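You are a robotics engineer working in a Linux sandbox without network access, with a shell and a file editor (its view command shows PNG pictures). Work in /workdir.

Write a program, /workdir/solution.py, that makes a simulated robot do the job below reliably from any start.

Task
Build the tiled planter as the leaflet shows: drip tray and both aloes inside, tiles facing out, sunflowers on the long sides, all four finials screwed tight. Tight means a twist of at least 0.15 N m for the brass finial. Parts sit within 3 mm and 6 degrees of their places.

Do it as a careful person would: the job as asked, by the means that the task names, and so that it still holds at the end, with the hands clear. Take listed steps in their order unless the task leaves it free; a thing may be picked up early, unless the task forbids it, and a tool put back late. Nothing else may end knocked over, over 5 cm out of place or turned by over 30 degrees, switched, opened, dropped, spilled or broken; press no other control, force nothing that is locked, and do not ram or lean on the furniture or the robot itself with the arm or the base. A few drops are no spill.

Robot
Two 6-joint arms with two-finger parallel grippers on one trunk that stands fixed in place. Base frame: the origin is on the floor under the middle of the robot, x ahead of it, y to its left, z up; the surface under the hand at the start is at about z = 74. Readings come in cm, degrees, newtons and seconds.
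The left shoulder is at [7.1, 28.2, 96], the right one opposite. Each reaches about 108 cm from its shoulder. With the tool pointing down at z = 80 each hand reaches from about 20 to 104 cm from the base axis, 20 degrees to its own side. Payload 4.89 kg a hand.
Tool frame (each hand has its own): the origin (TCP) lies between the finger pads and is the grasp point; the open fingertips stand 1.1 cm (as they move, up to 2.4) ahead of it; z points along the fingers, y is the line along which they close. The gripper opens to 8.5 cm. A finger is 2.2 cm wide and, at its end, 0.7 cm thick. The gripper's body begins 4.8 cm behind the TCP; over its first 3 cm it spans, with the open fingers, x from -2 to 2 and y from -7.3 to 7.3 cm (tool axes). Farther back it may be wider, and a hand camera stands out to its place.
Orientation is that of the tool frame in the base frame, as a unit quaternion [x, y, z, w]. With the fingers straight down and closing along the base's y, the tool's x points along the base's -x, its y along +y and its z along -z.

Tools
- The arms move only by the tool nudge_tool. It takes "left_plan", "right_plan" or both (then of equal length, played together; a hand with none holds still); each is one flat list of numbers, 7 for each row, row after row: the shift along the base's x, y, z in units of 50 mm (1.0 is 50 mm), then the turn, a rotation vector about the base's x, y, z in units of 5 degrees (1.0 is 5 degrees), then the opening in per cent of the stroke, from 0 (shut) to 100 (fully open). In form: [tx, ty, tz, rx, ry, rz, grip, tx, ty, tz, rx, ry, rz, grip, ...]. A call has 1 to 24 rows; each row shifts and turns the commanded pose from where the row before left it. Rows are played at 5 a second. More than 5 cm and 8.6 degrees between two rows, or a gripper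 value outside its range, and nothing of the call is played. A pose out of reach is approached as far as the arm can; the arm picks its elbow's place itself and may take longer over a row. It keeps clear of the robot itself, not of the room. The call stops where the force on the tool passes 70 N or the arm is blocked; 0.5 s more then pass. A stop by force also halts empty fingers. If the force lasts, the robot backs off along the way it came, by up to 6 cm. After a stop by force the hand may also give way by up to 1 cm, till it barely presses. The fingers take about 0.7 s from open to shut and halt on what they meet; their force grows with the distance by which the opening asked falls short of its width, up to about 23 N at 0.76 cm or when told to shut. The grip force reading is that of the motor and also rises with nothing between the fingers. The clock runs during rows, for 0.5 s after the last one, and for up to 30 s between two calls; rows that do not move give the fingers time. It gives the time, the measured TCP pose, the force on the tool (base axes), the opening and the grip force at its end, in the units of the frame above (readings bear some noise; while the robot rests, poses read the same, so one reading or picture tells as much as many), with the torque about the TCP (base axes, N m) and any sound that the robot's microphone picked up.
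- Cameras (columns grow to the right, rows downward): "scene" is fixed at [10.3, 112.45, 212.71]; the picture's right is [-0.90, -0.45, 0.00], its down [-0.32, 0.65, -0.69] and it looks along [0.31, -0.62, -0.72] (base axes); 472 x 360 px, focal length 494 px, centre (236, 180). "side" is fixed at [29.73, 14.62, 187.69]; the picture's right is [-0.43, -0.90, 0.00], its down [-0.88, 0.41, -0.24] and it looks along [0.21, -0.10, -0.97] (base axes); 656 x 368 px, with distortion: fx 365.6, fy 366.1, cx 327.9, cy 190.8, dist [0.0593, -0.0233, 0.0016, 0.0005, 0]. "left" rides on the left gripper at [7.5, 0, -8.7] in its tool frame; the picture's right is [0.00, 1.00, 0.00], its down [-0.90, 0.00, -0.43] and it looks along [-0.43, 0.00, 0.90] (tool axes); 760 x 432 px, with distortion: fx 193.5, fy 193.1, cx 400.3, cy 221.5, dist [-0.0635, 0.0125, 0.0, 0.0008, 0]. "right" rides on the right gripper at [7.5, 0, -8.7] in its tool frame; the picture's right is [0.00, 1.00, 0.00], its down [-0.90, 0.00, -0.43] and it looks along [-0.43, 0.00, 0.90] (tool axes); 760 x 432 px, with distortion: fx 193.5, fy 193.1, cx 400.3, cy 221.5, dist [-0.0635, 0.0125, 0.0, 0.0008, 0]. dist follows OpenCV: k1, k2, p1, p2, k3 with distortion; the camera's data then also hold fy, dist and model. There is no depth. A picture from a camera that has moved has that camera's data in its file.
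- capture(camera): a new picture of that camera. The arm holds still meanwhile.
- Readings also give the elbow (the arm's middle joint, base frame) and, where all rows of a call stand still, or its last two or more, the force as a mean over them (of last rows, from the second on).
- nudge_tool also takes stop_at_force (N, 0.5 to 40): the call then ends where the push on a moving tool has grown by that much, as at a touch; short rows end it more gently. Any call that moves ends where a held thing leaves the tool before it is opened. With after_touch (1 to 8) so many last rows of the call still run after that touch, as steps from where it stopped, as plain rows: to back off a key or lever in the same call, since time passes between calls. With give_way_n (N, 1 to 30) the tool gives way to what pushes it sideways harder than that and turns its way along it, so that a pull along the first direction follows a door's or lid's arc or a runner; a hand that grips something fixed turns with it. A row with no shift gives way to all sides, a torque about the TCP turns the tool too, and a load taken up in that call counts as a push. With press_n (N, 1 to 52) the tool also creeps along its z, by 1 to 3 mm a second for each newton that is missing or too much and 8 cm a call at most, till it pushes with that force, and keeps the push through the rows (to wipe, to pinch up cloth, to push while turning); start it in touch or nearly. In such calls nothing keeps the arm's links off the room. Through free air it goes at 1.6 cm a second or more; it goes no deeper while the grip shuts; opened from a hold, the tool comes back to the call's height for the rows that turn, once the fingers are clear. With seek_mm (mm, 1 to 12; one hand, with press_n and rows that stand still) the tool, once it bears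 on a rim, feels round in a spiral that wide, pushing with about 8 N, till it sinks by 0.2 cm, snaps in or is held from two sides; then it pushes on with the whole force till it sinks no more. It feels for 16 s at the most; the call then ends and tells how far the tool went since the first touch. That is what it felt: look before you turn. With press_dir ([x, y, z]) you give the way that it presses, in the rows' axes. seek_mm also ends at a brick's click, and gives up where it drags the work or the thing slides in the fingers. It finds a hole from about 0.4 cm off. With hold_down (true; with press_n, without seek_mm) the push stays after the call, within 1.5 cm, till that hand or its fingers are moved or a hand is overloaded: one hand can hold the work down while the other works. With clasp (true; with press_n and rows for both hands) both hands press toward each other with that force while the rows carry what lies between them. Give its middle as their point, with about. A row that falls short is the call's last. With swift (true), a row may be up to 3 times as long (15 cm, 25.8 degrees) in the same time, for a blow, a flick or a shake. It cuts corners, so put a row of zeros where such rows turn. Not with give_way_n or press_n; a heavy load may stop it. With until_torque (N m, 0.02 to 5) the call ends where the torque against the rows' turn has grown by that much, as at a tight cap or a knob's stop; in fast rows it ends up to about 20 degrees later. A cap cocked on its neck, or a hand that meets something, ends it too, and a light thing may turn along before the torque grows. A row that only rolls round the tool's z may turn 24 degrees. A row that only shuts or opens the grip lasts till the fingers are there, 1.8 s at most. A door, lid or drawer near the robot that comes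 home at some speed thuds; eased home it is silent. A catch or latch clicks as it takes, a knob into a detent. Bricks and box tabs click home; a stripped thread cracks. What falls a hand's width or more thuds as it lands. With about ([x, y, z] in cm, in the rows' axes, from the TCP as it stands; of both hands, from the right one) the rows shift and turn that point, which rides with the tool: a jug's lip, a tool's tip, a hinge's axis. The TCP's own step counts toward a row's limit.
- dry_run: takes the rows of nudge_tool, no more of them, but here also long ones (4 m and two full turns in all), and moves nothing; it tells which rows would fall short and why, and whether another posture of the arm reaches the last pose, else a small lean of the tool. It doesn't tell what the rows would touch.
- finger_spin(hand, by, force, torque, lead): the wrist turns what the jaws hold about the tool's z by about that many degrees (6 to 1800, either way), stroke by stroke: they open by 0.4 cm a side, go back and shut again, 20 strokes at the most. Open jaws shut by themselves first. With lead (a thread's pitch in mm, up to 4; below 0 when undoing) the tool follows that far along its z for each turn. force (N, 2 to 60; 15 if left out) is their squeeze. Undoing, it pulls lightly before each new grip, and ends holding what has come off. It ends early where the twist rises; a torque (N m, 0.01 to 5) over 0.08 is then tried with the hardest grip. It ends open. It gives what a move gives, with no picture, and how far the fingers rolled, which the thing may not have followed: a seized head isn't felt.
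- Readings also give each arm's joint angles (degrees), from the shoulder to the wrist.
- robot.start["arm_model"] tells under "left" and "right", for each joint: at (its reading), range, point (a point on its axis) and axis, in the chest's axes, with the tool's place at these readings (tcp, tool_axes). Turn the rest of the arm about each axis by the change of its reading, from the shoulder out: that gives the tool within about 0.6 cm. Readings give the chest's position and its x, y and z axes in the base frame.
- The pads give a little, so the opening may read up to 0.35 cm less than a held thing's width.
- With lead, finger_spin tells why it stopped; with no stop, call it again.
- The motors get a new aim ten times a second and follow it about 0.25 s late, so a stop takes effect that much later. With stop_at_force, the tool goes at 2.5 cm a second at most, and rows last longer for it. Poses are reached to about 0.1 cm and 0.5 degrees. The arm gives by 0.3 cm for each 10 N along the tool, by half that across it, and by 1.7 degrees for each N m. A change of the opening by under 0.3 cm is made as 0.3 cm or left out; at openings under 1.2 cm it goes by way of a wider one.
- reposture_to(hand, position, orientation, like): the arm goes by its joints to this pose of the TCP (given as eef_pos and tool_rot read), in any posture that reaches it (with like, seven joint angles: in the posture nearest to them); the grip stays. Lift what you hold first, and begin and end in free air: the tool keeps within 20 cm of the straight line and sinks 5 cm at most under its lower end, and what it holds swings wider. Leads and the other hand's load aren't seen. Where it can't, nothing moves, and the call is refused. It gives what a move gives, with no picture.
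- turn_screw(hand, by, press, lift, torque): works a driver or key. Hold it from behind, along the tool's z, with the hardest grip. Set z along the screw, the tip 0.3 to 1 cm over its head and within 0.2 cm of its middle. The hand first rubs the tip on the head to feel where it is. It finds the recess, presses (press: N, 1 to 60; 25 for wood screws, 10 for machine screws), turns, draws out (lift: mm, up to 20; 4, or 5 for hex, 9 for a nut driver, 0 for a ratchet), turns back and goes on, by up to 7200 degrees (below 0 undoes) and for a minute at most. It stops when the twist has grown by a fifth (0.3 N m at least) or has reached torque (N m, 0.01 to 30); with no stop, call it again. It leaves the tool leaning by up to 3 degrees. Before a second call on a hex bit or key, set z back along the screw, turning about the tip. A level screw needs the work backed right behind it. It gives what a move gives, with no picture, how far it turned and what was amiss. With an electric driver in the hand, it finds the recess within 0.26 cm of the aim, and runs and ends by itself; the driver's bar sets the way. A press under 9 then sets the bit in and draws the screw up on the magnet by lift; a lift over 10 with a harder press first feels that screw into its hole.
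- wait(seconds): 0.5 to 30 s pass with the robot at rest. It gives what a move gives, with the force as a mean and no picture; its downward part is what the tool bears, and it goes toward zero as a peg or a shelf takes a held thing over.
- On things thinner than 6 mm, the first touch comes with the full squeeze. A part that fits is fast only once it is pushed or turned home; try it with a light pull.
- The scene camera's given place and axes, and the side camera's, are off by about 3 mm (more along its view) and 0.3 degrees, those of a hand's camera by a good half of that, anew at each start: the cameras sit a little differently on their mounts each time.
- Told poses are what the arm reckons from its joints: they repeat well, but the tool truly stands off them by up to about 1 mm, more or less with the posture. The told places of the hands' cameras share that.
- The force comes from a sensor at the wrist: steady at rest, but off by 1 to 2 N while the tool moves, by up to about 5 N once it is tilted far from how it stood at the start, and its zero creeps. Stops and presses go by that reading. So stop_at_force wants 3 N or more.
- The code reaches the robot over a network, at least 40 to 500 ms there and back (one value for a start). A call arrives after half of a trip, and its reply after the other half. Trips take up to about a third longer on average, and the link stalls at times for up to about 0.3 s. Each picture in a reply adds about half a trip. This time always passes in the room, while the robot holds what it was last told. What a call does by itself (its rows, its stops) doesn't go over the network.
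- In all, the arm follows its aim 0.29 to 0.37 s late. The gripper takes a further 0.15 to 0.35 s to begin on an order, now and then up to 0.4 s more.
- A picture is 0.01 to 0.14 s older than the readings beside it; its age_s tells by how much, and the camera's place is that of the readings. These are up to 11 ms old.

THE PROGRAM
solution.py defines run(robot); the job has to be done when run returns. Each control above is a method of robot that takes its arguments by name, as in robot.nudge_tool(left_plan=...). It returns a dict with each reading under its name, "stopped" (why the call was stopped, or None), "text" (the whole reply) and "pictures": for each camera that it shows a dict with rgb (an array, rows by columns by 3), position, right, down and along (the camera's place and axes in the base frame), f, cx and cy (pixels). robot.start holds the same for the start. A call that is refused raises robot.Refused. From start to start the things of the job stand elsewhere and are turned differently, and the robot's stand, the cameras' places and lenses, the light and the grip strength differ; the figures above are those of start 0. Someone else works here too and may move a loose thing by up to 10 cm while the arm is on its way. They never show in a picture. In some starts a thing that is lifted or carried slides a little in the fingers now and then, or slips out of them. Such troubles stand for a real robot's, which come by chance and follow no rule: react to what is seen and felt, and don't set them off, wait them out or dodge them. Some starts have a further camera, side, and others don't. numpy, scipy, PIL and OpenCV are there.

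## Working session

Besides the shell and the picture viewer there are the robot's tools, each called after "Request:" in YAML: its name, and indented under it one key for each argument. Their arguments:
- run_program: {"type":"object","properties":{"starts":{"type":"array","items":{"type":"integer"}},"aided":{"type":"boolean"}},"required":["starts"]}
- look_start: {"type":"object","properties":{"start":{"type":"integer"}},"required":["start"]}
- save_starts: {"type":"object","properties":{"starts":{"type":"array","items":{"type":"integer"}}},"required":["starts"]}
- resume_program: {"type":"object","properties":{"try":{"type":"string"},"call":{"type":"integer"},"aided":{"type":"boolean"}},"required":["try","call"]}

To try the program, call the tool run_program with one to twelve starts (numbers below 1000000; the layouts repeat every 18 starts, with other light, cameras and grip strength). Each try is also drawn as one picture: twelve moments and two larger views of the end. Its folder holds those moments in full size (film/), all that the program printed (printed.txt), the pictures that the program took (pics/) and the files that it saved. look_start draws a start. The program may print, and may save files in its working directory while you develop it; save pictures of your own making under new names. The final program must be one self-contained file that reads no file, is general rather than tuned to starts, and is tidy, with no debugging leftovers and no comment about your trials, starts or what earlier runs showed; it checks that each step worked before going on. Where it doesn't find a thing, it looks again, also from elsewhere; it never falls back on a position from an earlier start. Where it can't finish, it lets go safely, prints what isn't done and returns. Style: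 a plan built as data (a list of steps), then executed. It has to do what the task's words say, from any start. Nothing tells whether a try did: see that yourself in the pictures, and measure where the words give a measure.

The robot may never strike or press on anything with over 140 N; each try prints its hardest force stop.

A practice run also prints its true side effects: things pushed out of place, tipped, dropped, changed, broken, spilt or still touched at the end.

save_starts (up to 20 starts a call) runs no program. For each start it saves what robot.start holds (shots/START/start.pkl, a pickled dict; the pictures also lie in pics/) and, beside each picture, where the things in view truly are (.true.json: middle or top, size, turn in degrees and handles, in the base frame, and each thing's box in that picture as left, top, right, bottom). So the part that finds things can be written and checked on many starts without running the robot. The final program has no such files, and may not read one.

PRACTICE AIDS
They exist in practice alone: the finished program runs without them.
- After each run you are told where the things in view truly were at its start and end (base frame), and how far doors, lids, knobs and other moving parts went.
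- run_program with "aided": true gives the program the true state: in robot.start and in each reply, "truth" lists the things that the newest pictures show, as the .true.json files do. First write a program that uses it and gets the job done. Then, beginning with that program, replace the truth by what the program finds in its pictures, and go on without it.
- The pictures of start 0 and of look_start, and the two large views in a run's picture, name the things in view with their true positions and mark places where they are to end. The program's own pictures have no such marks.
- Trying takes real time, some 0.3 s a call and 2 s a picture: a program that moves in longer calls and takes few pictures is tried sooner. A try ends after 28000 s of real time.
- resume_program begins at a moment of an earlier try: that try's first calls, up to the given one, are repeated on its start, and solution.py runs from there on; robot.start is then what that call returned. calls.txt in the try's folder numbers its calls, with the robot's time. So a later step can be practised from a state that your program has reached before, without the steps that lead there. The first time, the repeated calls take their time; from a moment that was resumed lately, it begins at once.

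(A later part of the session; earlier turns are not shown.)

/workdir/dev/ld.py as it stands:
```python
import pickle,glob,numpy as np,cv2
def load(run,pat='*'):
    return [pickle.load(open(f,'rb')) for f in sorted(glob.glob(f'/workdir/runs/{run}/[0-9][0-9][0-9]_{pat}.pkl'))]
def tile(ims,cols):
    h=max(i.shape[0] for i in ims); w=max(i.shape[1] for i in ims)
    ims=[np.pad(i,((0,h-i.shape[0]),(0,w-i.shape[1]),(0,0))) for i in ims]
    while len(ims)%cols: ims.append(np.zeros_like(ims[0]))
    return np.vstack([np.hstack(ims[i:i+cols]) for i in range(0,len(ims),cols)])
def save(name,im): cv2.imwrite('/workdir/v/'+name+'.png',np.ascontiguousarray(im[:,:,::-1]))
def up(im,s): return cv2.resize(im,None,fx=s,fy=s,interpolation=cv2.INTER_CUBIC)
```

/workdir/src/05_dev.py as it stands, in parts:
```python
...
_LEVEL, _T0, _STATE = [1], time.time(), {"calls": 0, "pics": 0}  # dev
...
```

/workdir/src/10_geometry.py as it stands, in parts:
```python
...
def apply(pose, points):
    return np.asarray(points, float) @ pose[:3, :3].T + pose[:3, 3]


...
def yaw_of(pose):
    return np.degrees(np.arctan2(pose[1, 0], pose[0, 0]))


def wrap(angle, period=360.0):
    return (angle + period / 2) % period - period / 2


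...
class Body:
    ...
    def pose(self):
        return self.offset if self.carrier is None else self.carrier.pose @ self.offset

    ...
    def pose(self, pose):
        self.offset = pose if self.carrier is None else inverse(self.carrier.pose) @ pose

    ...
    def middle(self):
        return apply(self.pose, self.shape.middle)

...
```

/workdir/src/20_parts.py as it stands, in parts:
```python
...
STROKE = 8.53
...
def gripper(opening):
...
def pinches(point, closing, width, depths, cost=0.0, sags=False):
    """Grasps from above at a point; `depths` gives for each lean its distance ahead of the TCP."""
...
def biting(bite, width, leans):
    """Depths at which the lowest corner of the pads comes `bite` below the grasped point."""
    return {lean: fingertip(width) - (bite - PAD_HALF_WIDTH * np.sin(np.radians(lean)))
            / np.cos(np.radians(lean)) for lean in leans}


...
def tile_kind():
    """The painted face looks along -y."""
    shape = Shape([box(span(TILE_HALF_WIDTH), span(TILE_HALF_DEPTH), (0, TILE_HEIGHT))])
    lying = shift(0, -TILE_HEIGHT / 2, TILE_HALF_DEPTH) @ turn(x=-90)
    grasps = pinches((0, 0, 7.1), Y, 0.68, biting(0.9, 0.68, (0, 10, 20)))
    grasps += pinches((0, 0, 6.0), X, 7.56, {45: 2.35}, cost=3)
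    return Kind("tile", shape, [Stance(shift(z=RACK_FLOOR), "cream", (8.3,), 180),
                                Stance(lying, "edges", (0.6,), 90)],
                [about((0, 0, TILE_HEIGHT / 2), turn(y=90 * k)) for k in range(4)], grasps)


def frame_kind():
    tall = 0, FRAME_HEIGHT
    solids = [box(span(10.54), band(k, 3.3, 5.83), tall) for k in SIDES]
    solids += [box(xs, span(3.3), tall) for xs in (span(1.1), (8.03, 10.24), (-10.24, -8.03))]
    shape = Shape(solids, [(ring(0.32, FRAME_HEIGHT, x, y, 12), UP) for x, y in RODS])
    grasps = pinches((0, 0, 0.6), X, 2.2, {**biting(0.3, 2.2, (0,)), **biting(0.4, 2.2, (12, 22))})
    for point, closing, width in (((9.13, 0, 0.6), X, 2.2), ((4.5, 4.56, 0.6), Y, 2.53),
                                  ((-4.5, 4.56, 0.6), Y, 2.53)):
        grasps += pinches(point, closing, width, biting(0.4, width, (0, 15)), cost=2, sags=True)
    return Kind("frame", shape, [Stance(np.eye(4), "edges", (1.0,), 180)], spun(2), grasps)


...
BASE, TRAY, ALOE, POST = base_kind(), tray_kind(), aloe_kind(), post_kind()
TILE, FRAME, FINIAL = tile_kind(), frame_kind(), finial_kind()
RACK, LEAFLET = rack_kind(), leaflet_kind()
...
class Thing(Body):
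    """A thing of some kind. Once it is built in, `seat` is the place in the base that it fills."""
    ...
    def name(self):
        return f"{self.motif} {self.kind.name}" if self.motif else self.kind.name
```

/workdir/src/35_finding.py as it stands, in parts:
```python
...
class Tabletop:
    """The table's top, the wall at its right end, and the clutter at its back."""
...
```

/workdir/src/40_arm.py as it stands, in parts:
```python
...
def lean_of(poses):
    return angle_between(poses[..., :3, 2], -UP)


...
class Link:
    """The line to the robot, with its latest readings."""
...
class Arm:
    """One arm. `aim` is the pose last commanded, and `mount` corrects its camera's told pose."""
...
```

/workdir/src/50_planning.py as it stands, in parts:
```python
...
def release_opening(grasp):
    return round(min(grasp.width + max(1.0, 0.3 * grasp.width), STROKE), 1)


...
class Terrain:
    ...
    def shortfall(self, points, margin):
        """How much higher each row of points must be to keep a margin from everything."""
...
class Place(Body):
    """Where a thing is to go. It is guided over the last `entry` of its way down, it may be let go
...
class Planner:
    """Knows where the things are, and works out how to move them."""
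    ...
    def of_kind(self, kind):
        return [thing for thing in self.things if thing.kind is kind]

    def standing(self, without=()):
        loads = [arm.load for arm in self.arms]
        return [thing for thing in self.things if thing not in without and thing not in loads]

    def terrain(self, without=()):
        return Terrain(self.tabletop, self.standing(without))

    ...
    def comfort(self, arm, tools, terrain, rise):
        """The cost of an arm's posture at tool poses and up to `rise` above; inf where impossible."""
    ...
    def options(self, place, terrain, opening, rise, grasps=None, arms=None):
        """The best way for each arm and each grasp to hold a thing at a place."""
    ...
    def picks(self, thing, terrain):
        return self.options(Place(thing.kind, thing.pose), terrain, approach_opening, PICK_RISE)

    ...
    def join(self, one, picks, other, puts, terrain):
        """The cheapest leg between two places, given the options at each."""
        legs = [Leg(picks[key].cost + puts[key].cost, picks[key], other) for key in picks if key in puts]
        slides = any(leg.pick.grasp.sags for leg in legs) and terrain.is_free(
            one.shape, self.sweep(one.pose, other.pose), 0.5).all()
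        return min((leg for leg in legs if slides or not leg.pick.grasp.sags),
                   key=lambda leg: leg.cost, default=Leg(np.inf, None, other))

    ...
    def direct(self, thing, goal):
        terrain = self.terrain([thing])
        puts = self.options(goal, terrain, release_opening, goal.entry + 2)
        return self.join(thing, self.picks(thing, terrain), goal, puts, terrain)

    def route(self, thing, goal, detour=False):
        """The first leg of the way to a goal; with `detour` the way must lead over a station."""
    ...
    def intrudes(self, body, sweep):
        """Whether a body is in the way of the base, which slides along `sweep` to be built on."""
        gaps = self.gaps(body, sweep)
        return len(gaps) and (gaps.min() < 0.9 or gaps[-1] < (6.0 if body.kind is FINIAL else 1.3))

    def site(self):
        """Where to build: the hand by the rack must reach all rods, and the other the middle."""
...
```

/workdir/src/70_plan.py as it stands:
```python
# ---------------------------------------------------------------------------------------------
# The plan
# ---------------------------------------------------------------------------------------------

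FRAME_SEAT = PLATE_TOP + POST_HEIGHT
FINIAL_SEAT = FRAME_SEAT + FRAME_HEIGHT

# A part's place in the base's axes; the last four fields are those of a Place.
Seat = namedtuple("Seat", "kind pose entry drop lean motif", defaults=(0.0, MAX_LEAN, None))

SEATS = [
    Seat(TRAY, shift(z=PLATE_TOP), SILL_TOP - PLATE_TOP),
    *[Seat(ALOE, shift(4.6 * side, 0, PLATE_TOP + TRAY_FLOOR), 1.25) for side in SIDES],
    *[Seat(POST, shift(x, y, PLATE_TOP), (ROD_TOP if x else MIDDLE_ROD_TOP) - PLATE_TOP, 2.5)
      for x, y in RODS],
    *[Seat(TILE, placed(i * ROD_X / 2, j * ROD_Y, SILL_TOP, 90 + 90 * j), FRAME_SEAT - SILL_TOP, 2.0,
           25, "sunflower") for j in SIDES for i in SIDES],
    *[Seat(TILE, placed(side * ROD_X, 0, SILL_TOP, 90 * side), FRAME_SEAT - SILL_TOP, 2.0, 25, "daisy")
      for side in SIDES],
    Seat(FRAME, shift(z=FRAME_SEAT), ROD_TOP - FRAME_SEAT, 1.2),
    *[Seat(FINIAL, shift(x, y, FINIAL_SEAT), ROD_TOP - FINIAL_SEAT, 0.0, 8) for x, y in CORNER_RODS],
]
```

```bash
cd /workdir && cd dev && export OMP_NUM_THREADS=1 OPENBLAS_NUM_THREADS=1 && cat > p1.py <<'E'
from lib import *
from lib import _LEVEL
KIND={k.name:k for k in(BASE,TRAY,ALOE,POST,TILE,FRAME,FINIAL,RACK,LEAFLET)}
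class R: Refused=Exception
def world(i):
    r=R(); r.start=pickle.load(open(f'/workdir/shots/{i}/start.pkl','rb')); link=Link(r)
    P=Planner([Arm(link,n) for n in('left','right')])
    th,top=pickle.load(open(f'/workdir/dev/world{i}.pkl','rb'))
    P.tabletop=Tabletop.__new__(Tabletop); P.tabletop.__dict__=top
    for n,p,m in th:
        t=Thing(KIND[n],p); t.motif=m; P.things.append(t)
    ts=sorted(P.of_kind(TILE),key=lambda t:t.middle[0])
    for t,m in zip(ts,'SDSSDS'): t.motif={'S':'sunflower','D':'daisy'}[m]
    return P
def bring(P,t,goal,out,once=False):
    for k in range(4):
        t0=time.time(); leg=P.route(t,goal,detour=once)
        if not leg.pick: out.append('NONE:%s@%s'%(t.name,t.middle[:2].round())); t.pose=goal.pose; return
        arm=leg.pick.arm; tool=t.pose@leg.pick.hand
        put=P.options(leg.place,P.terrain([t]),release_opening,leg.place.entry+2,[leg.pick.grasp],[arm])[arm,0]
        if VERB or leg.place is not goal or leg.cost>7.5 and t.kind not in(TILE,ALOE,FINIAL) or leg.cost>12: out.append('%s:%s%d>%d%s c%.0f%s%s'%(t.kind.name[:3],arm.name[0].upper(),lean_of(tool),lean_of(leg.place.pose@put.hand),'' if leg.place is goal else '@%d,%d'%tuple(leg.place.middle[:2]),leg.cost,' d%.1f'%put.drop if put.drop else '',' %.0fs'%(time.time()-t0) if time.time()-t0>4 else ''))
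        t.pose=leg.place.pose
        if leg.place is goal or once: return
VERB='-v' in sys.argv
if __name__=='__main__':
  for i in [int(a) for a in sys.argv[1:] if a.isdigit()]:
    t0=time.time(); P=world(i); out=[]; _LEVEL[0]=0
    base=P.of_kind(BASE)[0]; P.reserved=P.site(); site=P.reserved[-1]
    out.append('site %s/%d (%.0fs)'%((site-base.pose)[:2,3].round(1),wrap(yaw_of(site)-yaw_of(base.pose)),time.time()-t0))
    for t in P.standing([base]):
        if P.intrudes(t,P.reserved):
            seat=next((s for s in SEATS if s.kind is t.kind),None)
            if seat is None: out.append('FIXED '+t.name); continue
            goal=Place(seat.kind,site@seat.pose,None,*seat[2:]); out.append('|clear'); 
            bp=base.pose; bring(P,t,goal,out,True)
    if not np.allclose(site,base.pose): out.append('|'); bring(P,base,Place(BASE,site),out)
    P.reserved=[base.pose]
    for s in SEATS:
        goal=Place(s.kind,s.pose,base,*s[2:])
        t=min((t for t in P.of_kind(s.kind) if t.seat is None and t.motif==s.motif),key=lambda t:min(P.direct(t,goal).cost,50)+np.linalg.norm(t.middle-goal.middle)/20)
        bring(P,t,goal,out); t.seat=s
    print(i,'%.0fs'%(time.time()-t0),'; '.join(out),flush=True)
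E
python3 p1.py 0 -v
```

```text
0 25s site [0. 0.]/0 (2s); |clear; fin:L20>19@78,40 c13 7s; tra:R11>12 c3; alo:R30>31 c5; alo:L31>30 c6; pos:L0>0 c3; pos:L0>0 c1; pos:L0>0 c1; pos:L0>0 c1; pos:L0>0 c1; pos:L0>0 c1; til:R10>9 c12 d1.8; til:L9>9 c12 d1.8; til:L9>9 c12 d1.8; til:L0>0 c11 d2.0; til:R9>9 c11 d1.7; til:L0>0 c12 d2.0; NONE:frame@[ 78. -43.]; fin:R44>45@50,-10 c10; fin:R0>0 c1; fin:L44>45@50,-4 c10; fin:L0>0 c1; fin:L54>34@50,4 c9; fin:R0>0 c1; fin:L54>34@76,36 c9; fin:L0>0 c1
```

```bash
cd /workdir && export OMP_NUM_THREADS=1 OPENBLAS_NUM_THREADS=1 && python3 - <<'E'
p='src/20_parts.py'; s=open(p).read()
s=s.replace('''    grasps = pinches((0, 0, 7.1), Y, 0.68, biting(0.9, 0.68, (0, 10, 20)))
''','''    grasps = [grasp for x in (-1.7, 0, 1.7) for grasp in pinches(
        (x, 0, 7.2), Y, 0.68, biting(0.85, 0.68, (0, 10, 20)), cost=abs(x) / 2)]
''')
open(p,'w').write(s)
p='src/50_planning.py'; s=open(p).read()
s=s.replace("max(1.0, 0.3 * grasp.width)","max(0.6, 0.26 * grasp.width)")
open(p,'w').write(s)
E
sed -i 's/ROD_TOP - FRAME_SEAT, 1.2)/ROD_TOP - FRAME_SEAT, 1.5)/' src/70_plan.py; cd dev; python3 p1.py 0 -v; (python3 p1.py 1 2 3 4 5 6 7 8 9 > o1.txt 2>&1 & python3 p1.py 10 11 12 13 14 15 16 17 > o2.txt 2>&1; wait); cat o1.txt o2.txt
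```

```text
0 31s site [0. 0.]/0 (2s); |clear; fin:L20>19@78,40 c13 9s; tra:R11>12 c3; alo:R30>31 c5; alo:L31>30 c6; pos:L0>0 c3; pos:L0>0 c1; pos:L0>0 c1; pos:L0>0 c1; pos:L0>0 c1; pos:L0>0 c1; til:L20>20 c8; til:L20>20 c8; til:L20>20 c8; til:L20>20 c8; til:R20>20 c8; til:L20>20 c8; NONE:frame@[ 78. -43.]; fin:R44>45@50,-10 c10; fin:R0>0 c1; fin:L44>45@50,-4 c10; fin:L0>0 c1; fin:L54>34@50,4 c9; fin:R0>0 c1; fin:L54>34@76,36 c9; fin:L0>0 c1
1 45s site [-4.5  1.5]/60 (2s); |clear; fin:R44>45@58,-12 c8; |; NONE:frame@[ 88. -45.]; fin:R0>0@58,-16 c11 9s; fin:R54>34@58,-16 c9; fin:R0>0@85,-20 c16 8s; fin:R44>45@60,-18 c14 8s; fin:R54>34@68,-30 c10
2 29s site [-10.5   6. ]/70 (2s); |clear; pos:L0>0@62,-8 c2; |clear; fin:L44>45@68,44 c9; |; NONE:frame@[ 95. -34.]; fin:R0>0@85,-14 c13 8s; fin:R44>45@86,-14 c10; fin:L45>45@72,38 c9; fin:R54>35@66,-20 c9
3 30s site [-12.   3.]/-90 (2s); |clear; alo:R31>31@74,-14 c9; |clear; pos:R0>0@84,-16 c0; |; pos:L12>12 c10 d1.0; NONE:frame@[ 98. -30.]; fin:L0>0@65,-11 c11 8s; fin:R45>45@66,-12 c9; fin:R44>45@64,-12 c9; fin:L45>45@76,36 c13; fin:L54>35@64,34 c9
4 38s site [-3.   4.5]/-60 (2s); |; NONE:frame@[ 91. -43.]; fin:R45>45@70,-16 c9; fin:L54>34@58,0 c10; fin:R0>0@81,-19 c11 8s; fin:R44>45@70,-16 c10 5s; fin:R0>0@57,-41 c11 8s; fin:R44>45@64,-18 c10
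5 21s site [-9.  6.]/-10 (2s); |clear; fin:R44>45@50,-20 c9; |clear; fin:L44>45@48,-2 c8; |; NONE:frame@[ 76. -41.]; fin:L45>45@50,22 c9; fin:R54>34@48,-10 c9
6 42s site [0. 0.]/0 (2s); |clear; fin:L0>0@66,-16 c10 7s; |clear; fin:R44>45@82,6 c8; NONE:frame@[ 81. -25.]; fin:R44>45@62,-18 c9; fin:L0>0@49,7 c11 8s; fin:L45>45@50,8 c9; fin:R0>0@50,-3 c11 7s; fin:R54>34@50,-2 c9
7 27s site [-1.5  1.5]/0 (2s); |clear; fin:L0>0@54,26 c13 7s; |; NONE:frame@[ 83. -38.]; fin:R45>45@80,-26 c11; fin:L45>45@60,10 c9; fin:R44>45@54,-28 c9; fin:L54>35@54,22 c9
8 37s site [1.5 1.5]/20 (2s); |; tra:R23>23@62,-32 c4; NONE:frame@[ 76. -45.]; fin:R45>45@60,-36 c12; fin:R44>45@50,-2 c9; fin:L0>0@54,2 c11 8s; fin:L44>45@54,2 c9; fin:R0>0@50,-28 c11 8s; fin:R54>34@50,-28 c9
9 34s site [0. 0.]/0 (2s); |clear; fin:R0>0@53,-19 c10 7s; NONE:frame@[ 80. -40.]; fin:R44>45@60,-26 c9; fin:R0>0@49,-13 c11 8s; fin:R54>34@50,-14 c9; fin:R54>34@48,28 c9; fin:R45>45@48,-24 c9
10 43s site [-1.5  3. ]/0 (2s); |; NONE:frame@[ 90. -37.]; fin:R0>0@62,-11 c11 9s; fin:R44>45@62,-12 c9; fin:R45>45@78,-12 c11; fin:R45>45@72,-12 c12; fin:R0>0@87,-16 c11 8s; fin:R45>45@72,-12 c11 5s
11 22s site [-6.  3.]/-30 (2s); |clear; fin:R45>45@54,-14 c9; |; NONE:frame@[ 85. -42.]; fin:R54>34@54,-12 c9; fin:R44>45@56,2 c9; fin:R54>34@60,-26 c9
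12 30s site [1.5 3. ]/-10 (2s); |; NONE:frame@[ 89. -25.]; fin:R0>0@58,0 c11 9s; fin:R44>45@58,0 c9; fin:L44>45@58,2 c12; fin:L44>45@60,12 c9; fin:L54>34@62,38 c9
13 51s site [-4.5  1.5]/-50 (2s); |clear; alo:R30>31@64,-24 c8; |clear; fin:R0>0@50,-7 c11 8s; |clear; fin:R0>0@54,0 c10 7s; |; NONE:frame@[ 82. -46.]; fin:R44>45@50,-14 c9; fin:R0>0@50,-1 c11 8s; fin:R44>45@50,-2 c9; fin:R0>0@54,0 c11 8s; fin:R44>45@54,0 c9; fin:R44>45@54,-32 c9
14 29s site [-10.5   0. ]/-30 (2s); |clear; alo:R30>31@76,-32 c8; |clear; fin:L0>0@76,20 c10 7s; |; NONE:frame@[ 86. -51.]; fin:R54>34@54,-38 c9; fin:R44>45@54,-2 c9; fin:L44>45@76,20 c10; fin:L45>45@58,22 c9
15 33s site [0. 0.]/0 (2s); |clear; fin:R0>0@49,-25 c11 7s; NONE:frame@[ 74. -36.]; fin:L44>45@68,8 c9; fin:R44>45@52,-24 c9; fin:R0>0@45,3 c11 8s; fin:L44>45@46,4 c9; fin:L54>34@68,34 c10
16 36s site [0. 0.]/0 (2s); NONE:frame@[ 75. -26.]; fin:R0>0@44,0 c11 8s; fin:R44>45@44,0 c9; fin:R0>0@46,8 c11 8s; fin:L54>34@46,8 c9; fin:L45>45@50,12 c9; fin:R54>34@48,-18 c9
17 34s site [-7.5 -1.5]/10 (2s); |clear; fin:L44>44@56,10 c8; |; NONE:frame@[ 81. -39.]; fin:L44>44@58,10 c9; fin:L0>0@60,10 c11 7s; fin:L54>34@60,10 c9; fin:L0>0@54,14 c11 7s; fin:L54>34@54,12 c9
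```

```bash
cd /workdir/dev && export OMP_NUM_THREADS=1 OPENBLAS_NUM_THREADS=1 && cat > p2.py <<'E'
from p1 import *
P=world(0); base=P.of_kind(BASE)[0]
for s in SEATS[:15]:
    t=next(t for t in P.of_kind(s.kind) if t.seat is None); t.pose=base.pose@s.pose; t.seat=s
f=P.of_kind(FRAME)[0]; T=P.terrain([f]); s=SEATS[15]
print({(k[0].name,k[1]):round(o.cost,1) for k,o in P.picks(f,T).items() if k[1]<10})
for g in FRAME.grasps[:10]:
    tool=base.pose@s.pose@g.pose
    print(lean_of(tool).round(),tool[2,3].round(2),[[T.shortfall(apply(tool,gripper(o).skin),m).round(2) for m in(.05,.2,.5)] for o in(2.2,2.8)],P.comfort(P.arms[1],tool[None],T,4))
s=SEATS[9]; t=next(t for t in P.of_kind(TILE) if t.seat is s); T=P.terrain([t,f])
for g in TILE.grasps[:30]:
    tool=base.pose@s.pose@g.pose
    if g.pose[1,1]>0: print(g.pose[:3,3].round(1),lean_of(tool).round(),tool[2,3].round(2),[[float(T.shortfall(apply(tool,gripper(o).skin),m).round(2)) for m in(.05,.2,.5)] for o in(1.3,)])
E
python3 p2.py 2>&1 | sed 's/np.float64//g'
```

```text
{('right', 0): (0.0), ('right', 1): (0.0), ('right', 2): (1.3), ('right', 3): (0.8), ('right', 4): (0.8), ('right', 5): (1.3), ('right', 6): (1.5), ('right', 7): (2.3), ('right', 8): (2.3), ('right', 9): (1.5)}
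0.0 86.76 [[(0.2), (0.32), (2.11)], [(1.45), (1.86), (2.69)]] [1.48158161]
0.0 86.76 [[(0.2), (0.32), (2.11)], [(1.45), (1.86), (2.69)]] [0.02802712]
12.0 86.83 [[(-0.14), (0.09), (2.02)], [(1.38), (1.8), (2.63)]] [1.51766003]
12.0 86.83 [[(-0.17), (0.05), (2.04)], [(1.36), (1.78), (2.61)]] [1.45794865]
12.0 86.83 [[(-0.14), (0.09), (2.02)], [(1.38), (1.8), (2.63)]] [0.02331177]
12.0 86.83 [[(-0.17), (0.05), (2.04)], [(1.36), (1.78), (2.61)]] [0.03138565]
22.0 86.89 [[(-0.44), (-0.26), (1.93)], [(1.25), (1.66), (2.5)]] [1.44987258]
22.0 86.89 [[(-0.49), (-0.26), (1.91)], [(1.27), (1.69), (2.52)]] [1.555559]
22.0 86.89 [[(-0.44), (-0.26), (1.93)], [(1.25), (1.66), (2.5)]] [0.03258344]
22.0 86.89 [[(-0.49), (-0.26), (1.91)], [(1.27), (1.69), (2.52)]] [0.01887735]
[-1.7  0.   8.8] 0.0 85.12 [[1.38, 1.59, 2.13]]
[-1.4  0.   8.9] 10.0 85.27 [[1.45, 1.61, 2.22]]
[-2.   0.   8.9] 10.0 85.27 [[0.68, 0.98, 1.56]]
[-1.  0.  9.] 20.0 85.34 [[1.36, 1.65, 2.17]]
[-2.4  0.   9. ] 20.0 85.34 [[-0.75, -0.37, 0.54]]
[0.  0.  8.8] 0.0 85.12 [[1.38, 1.56, 2.13]]
[0.3 0.  8.9] 10.0 85.27 [[1.08, 1.35, 1.88]]
[-0.3  0.   8.9] 10.0 85.27 [[1.12, 1.36, 1.88]]
[0.7 0.  9. ] 20.0 85.34 [[0.72, 1.01, 1.58]]
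[-0.7  0.   9. ] 20.0 85.34 [[0.76, 1.06, 1.58]]
[1.7 0.  8.8] 0.0 85.12 [[1.38, 1.59, 2.13]]
[2.  0.  8.9] 10.0 85.27 [[0.64, 0.94, 1.56]]
[1.4 0.  8.9] 10.0 85.27 [[1.45, 1.65, 2.17]]
[2.4 0.  9. ] 20.0 85.34 [[-0.64, -0.26, 0.52]]
[1. 0. 9.] 20.0 85.34 [[1.4, 1.62, 2.17]]
```

```bash
cd /workdir && export OMP_NUM_THREADS=1 OPENBLAS_NUM_THREADS=1 && python3 - <<'E'
p='src/20_parts.py'; s=open(p).read()
s=s.replace('''    grasps = pinches((0, 0, 0.6), X, 2.2, {**biting(0.3, 2.2, (0,)), **biting(0.4, 2.2, (12, 22))})
''','''    grasps = [grasp for y in (-1.4, 0, 1.4) for grasp in pinches(
        (0, y, 0.6), X, 2.2, {**biting(0.3, 2.2, (0,)), **biting(0.4, 2.2, (12, 22))}, abs(y) / 2)]
''')
open(p,'w').write(s)
p='src/50_planning.py'; s=open(p).read()
s=s.replace("min(grasp.width + max(0.6, 0.26 * grasp.width), STROKE)","np.clip(1.19 * grasp.width, 1.3, STROKE)")
open(p,'w').write(s)
E
cd dev; sed -i 's/FRAME.grasps\[:10\]/FRAME.grasps[:20]/; s/(2.2,2.8)/(2.6,)/; s/^for g in TILE.*/for g in []:/; s/^    print(lean_of(tool).round(),tool\[2,3\]/    print(g.pose[:3,3].round(1),lean_of(tool).round(),tool[2,3]/' p2.py; python3 p2.py 2>&1 | sed 's/np.float64//g' | tail -20 | awk 'NR%2'
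```

```text
[ 0.  -1.4  2.7] 0.0 86.76 [[(0.26), (1.57), (2.4)]] [1.48913674]
[ 0.  -1.9  2.8] 12.0 86.83 [[(-0.27), (1.2), (2.03)]] [1.52424984]
[ 0.  -1.9  2.8] 12.0 86.83 [[(-0.27), (1.2), (2.03)]] [0.02250308]
[ 0.  -0.5  2.9] 22.0 86.89 [[(0.15), (1.75), (2.58)]] [1.4590492]
[ 0.  -0.5  2.9] 22.0 86.89 [[(0.15), (1.75), (2.58)]] [0.03122441]
[0.  0.  2.7] 0.0 86.76 [[(0.29), (1.57), (2.4)]] [1.48158161]
[ 0.  -0.5  2.8] 12.0 86.83 [[(-0.09), (1.5), (2.33)]] [1.51766003]
[ 0.  -0.5  2.8] 12.0 86.83 [[(-0.09), (1.4), (2.23)]] [0.02331177]
[0.  0.9 2.9] 22.0 86.89 [[(-0.36), (1.21), (2.04)]] [1.44987258]
[0.  0.9 2.9] 22.0 86.89 [[(-0.36), (1.39), (2.22)]] [0.03258344]
```

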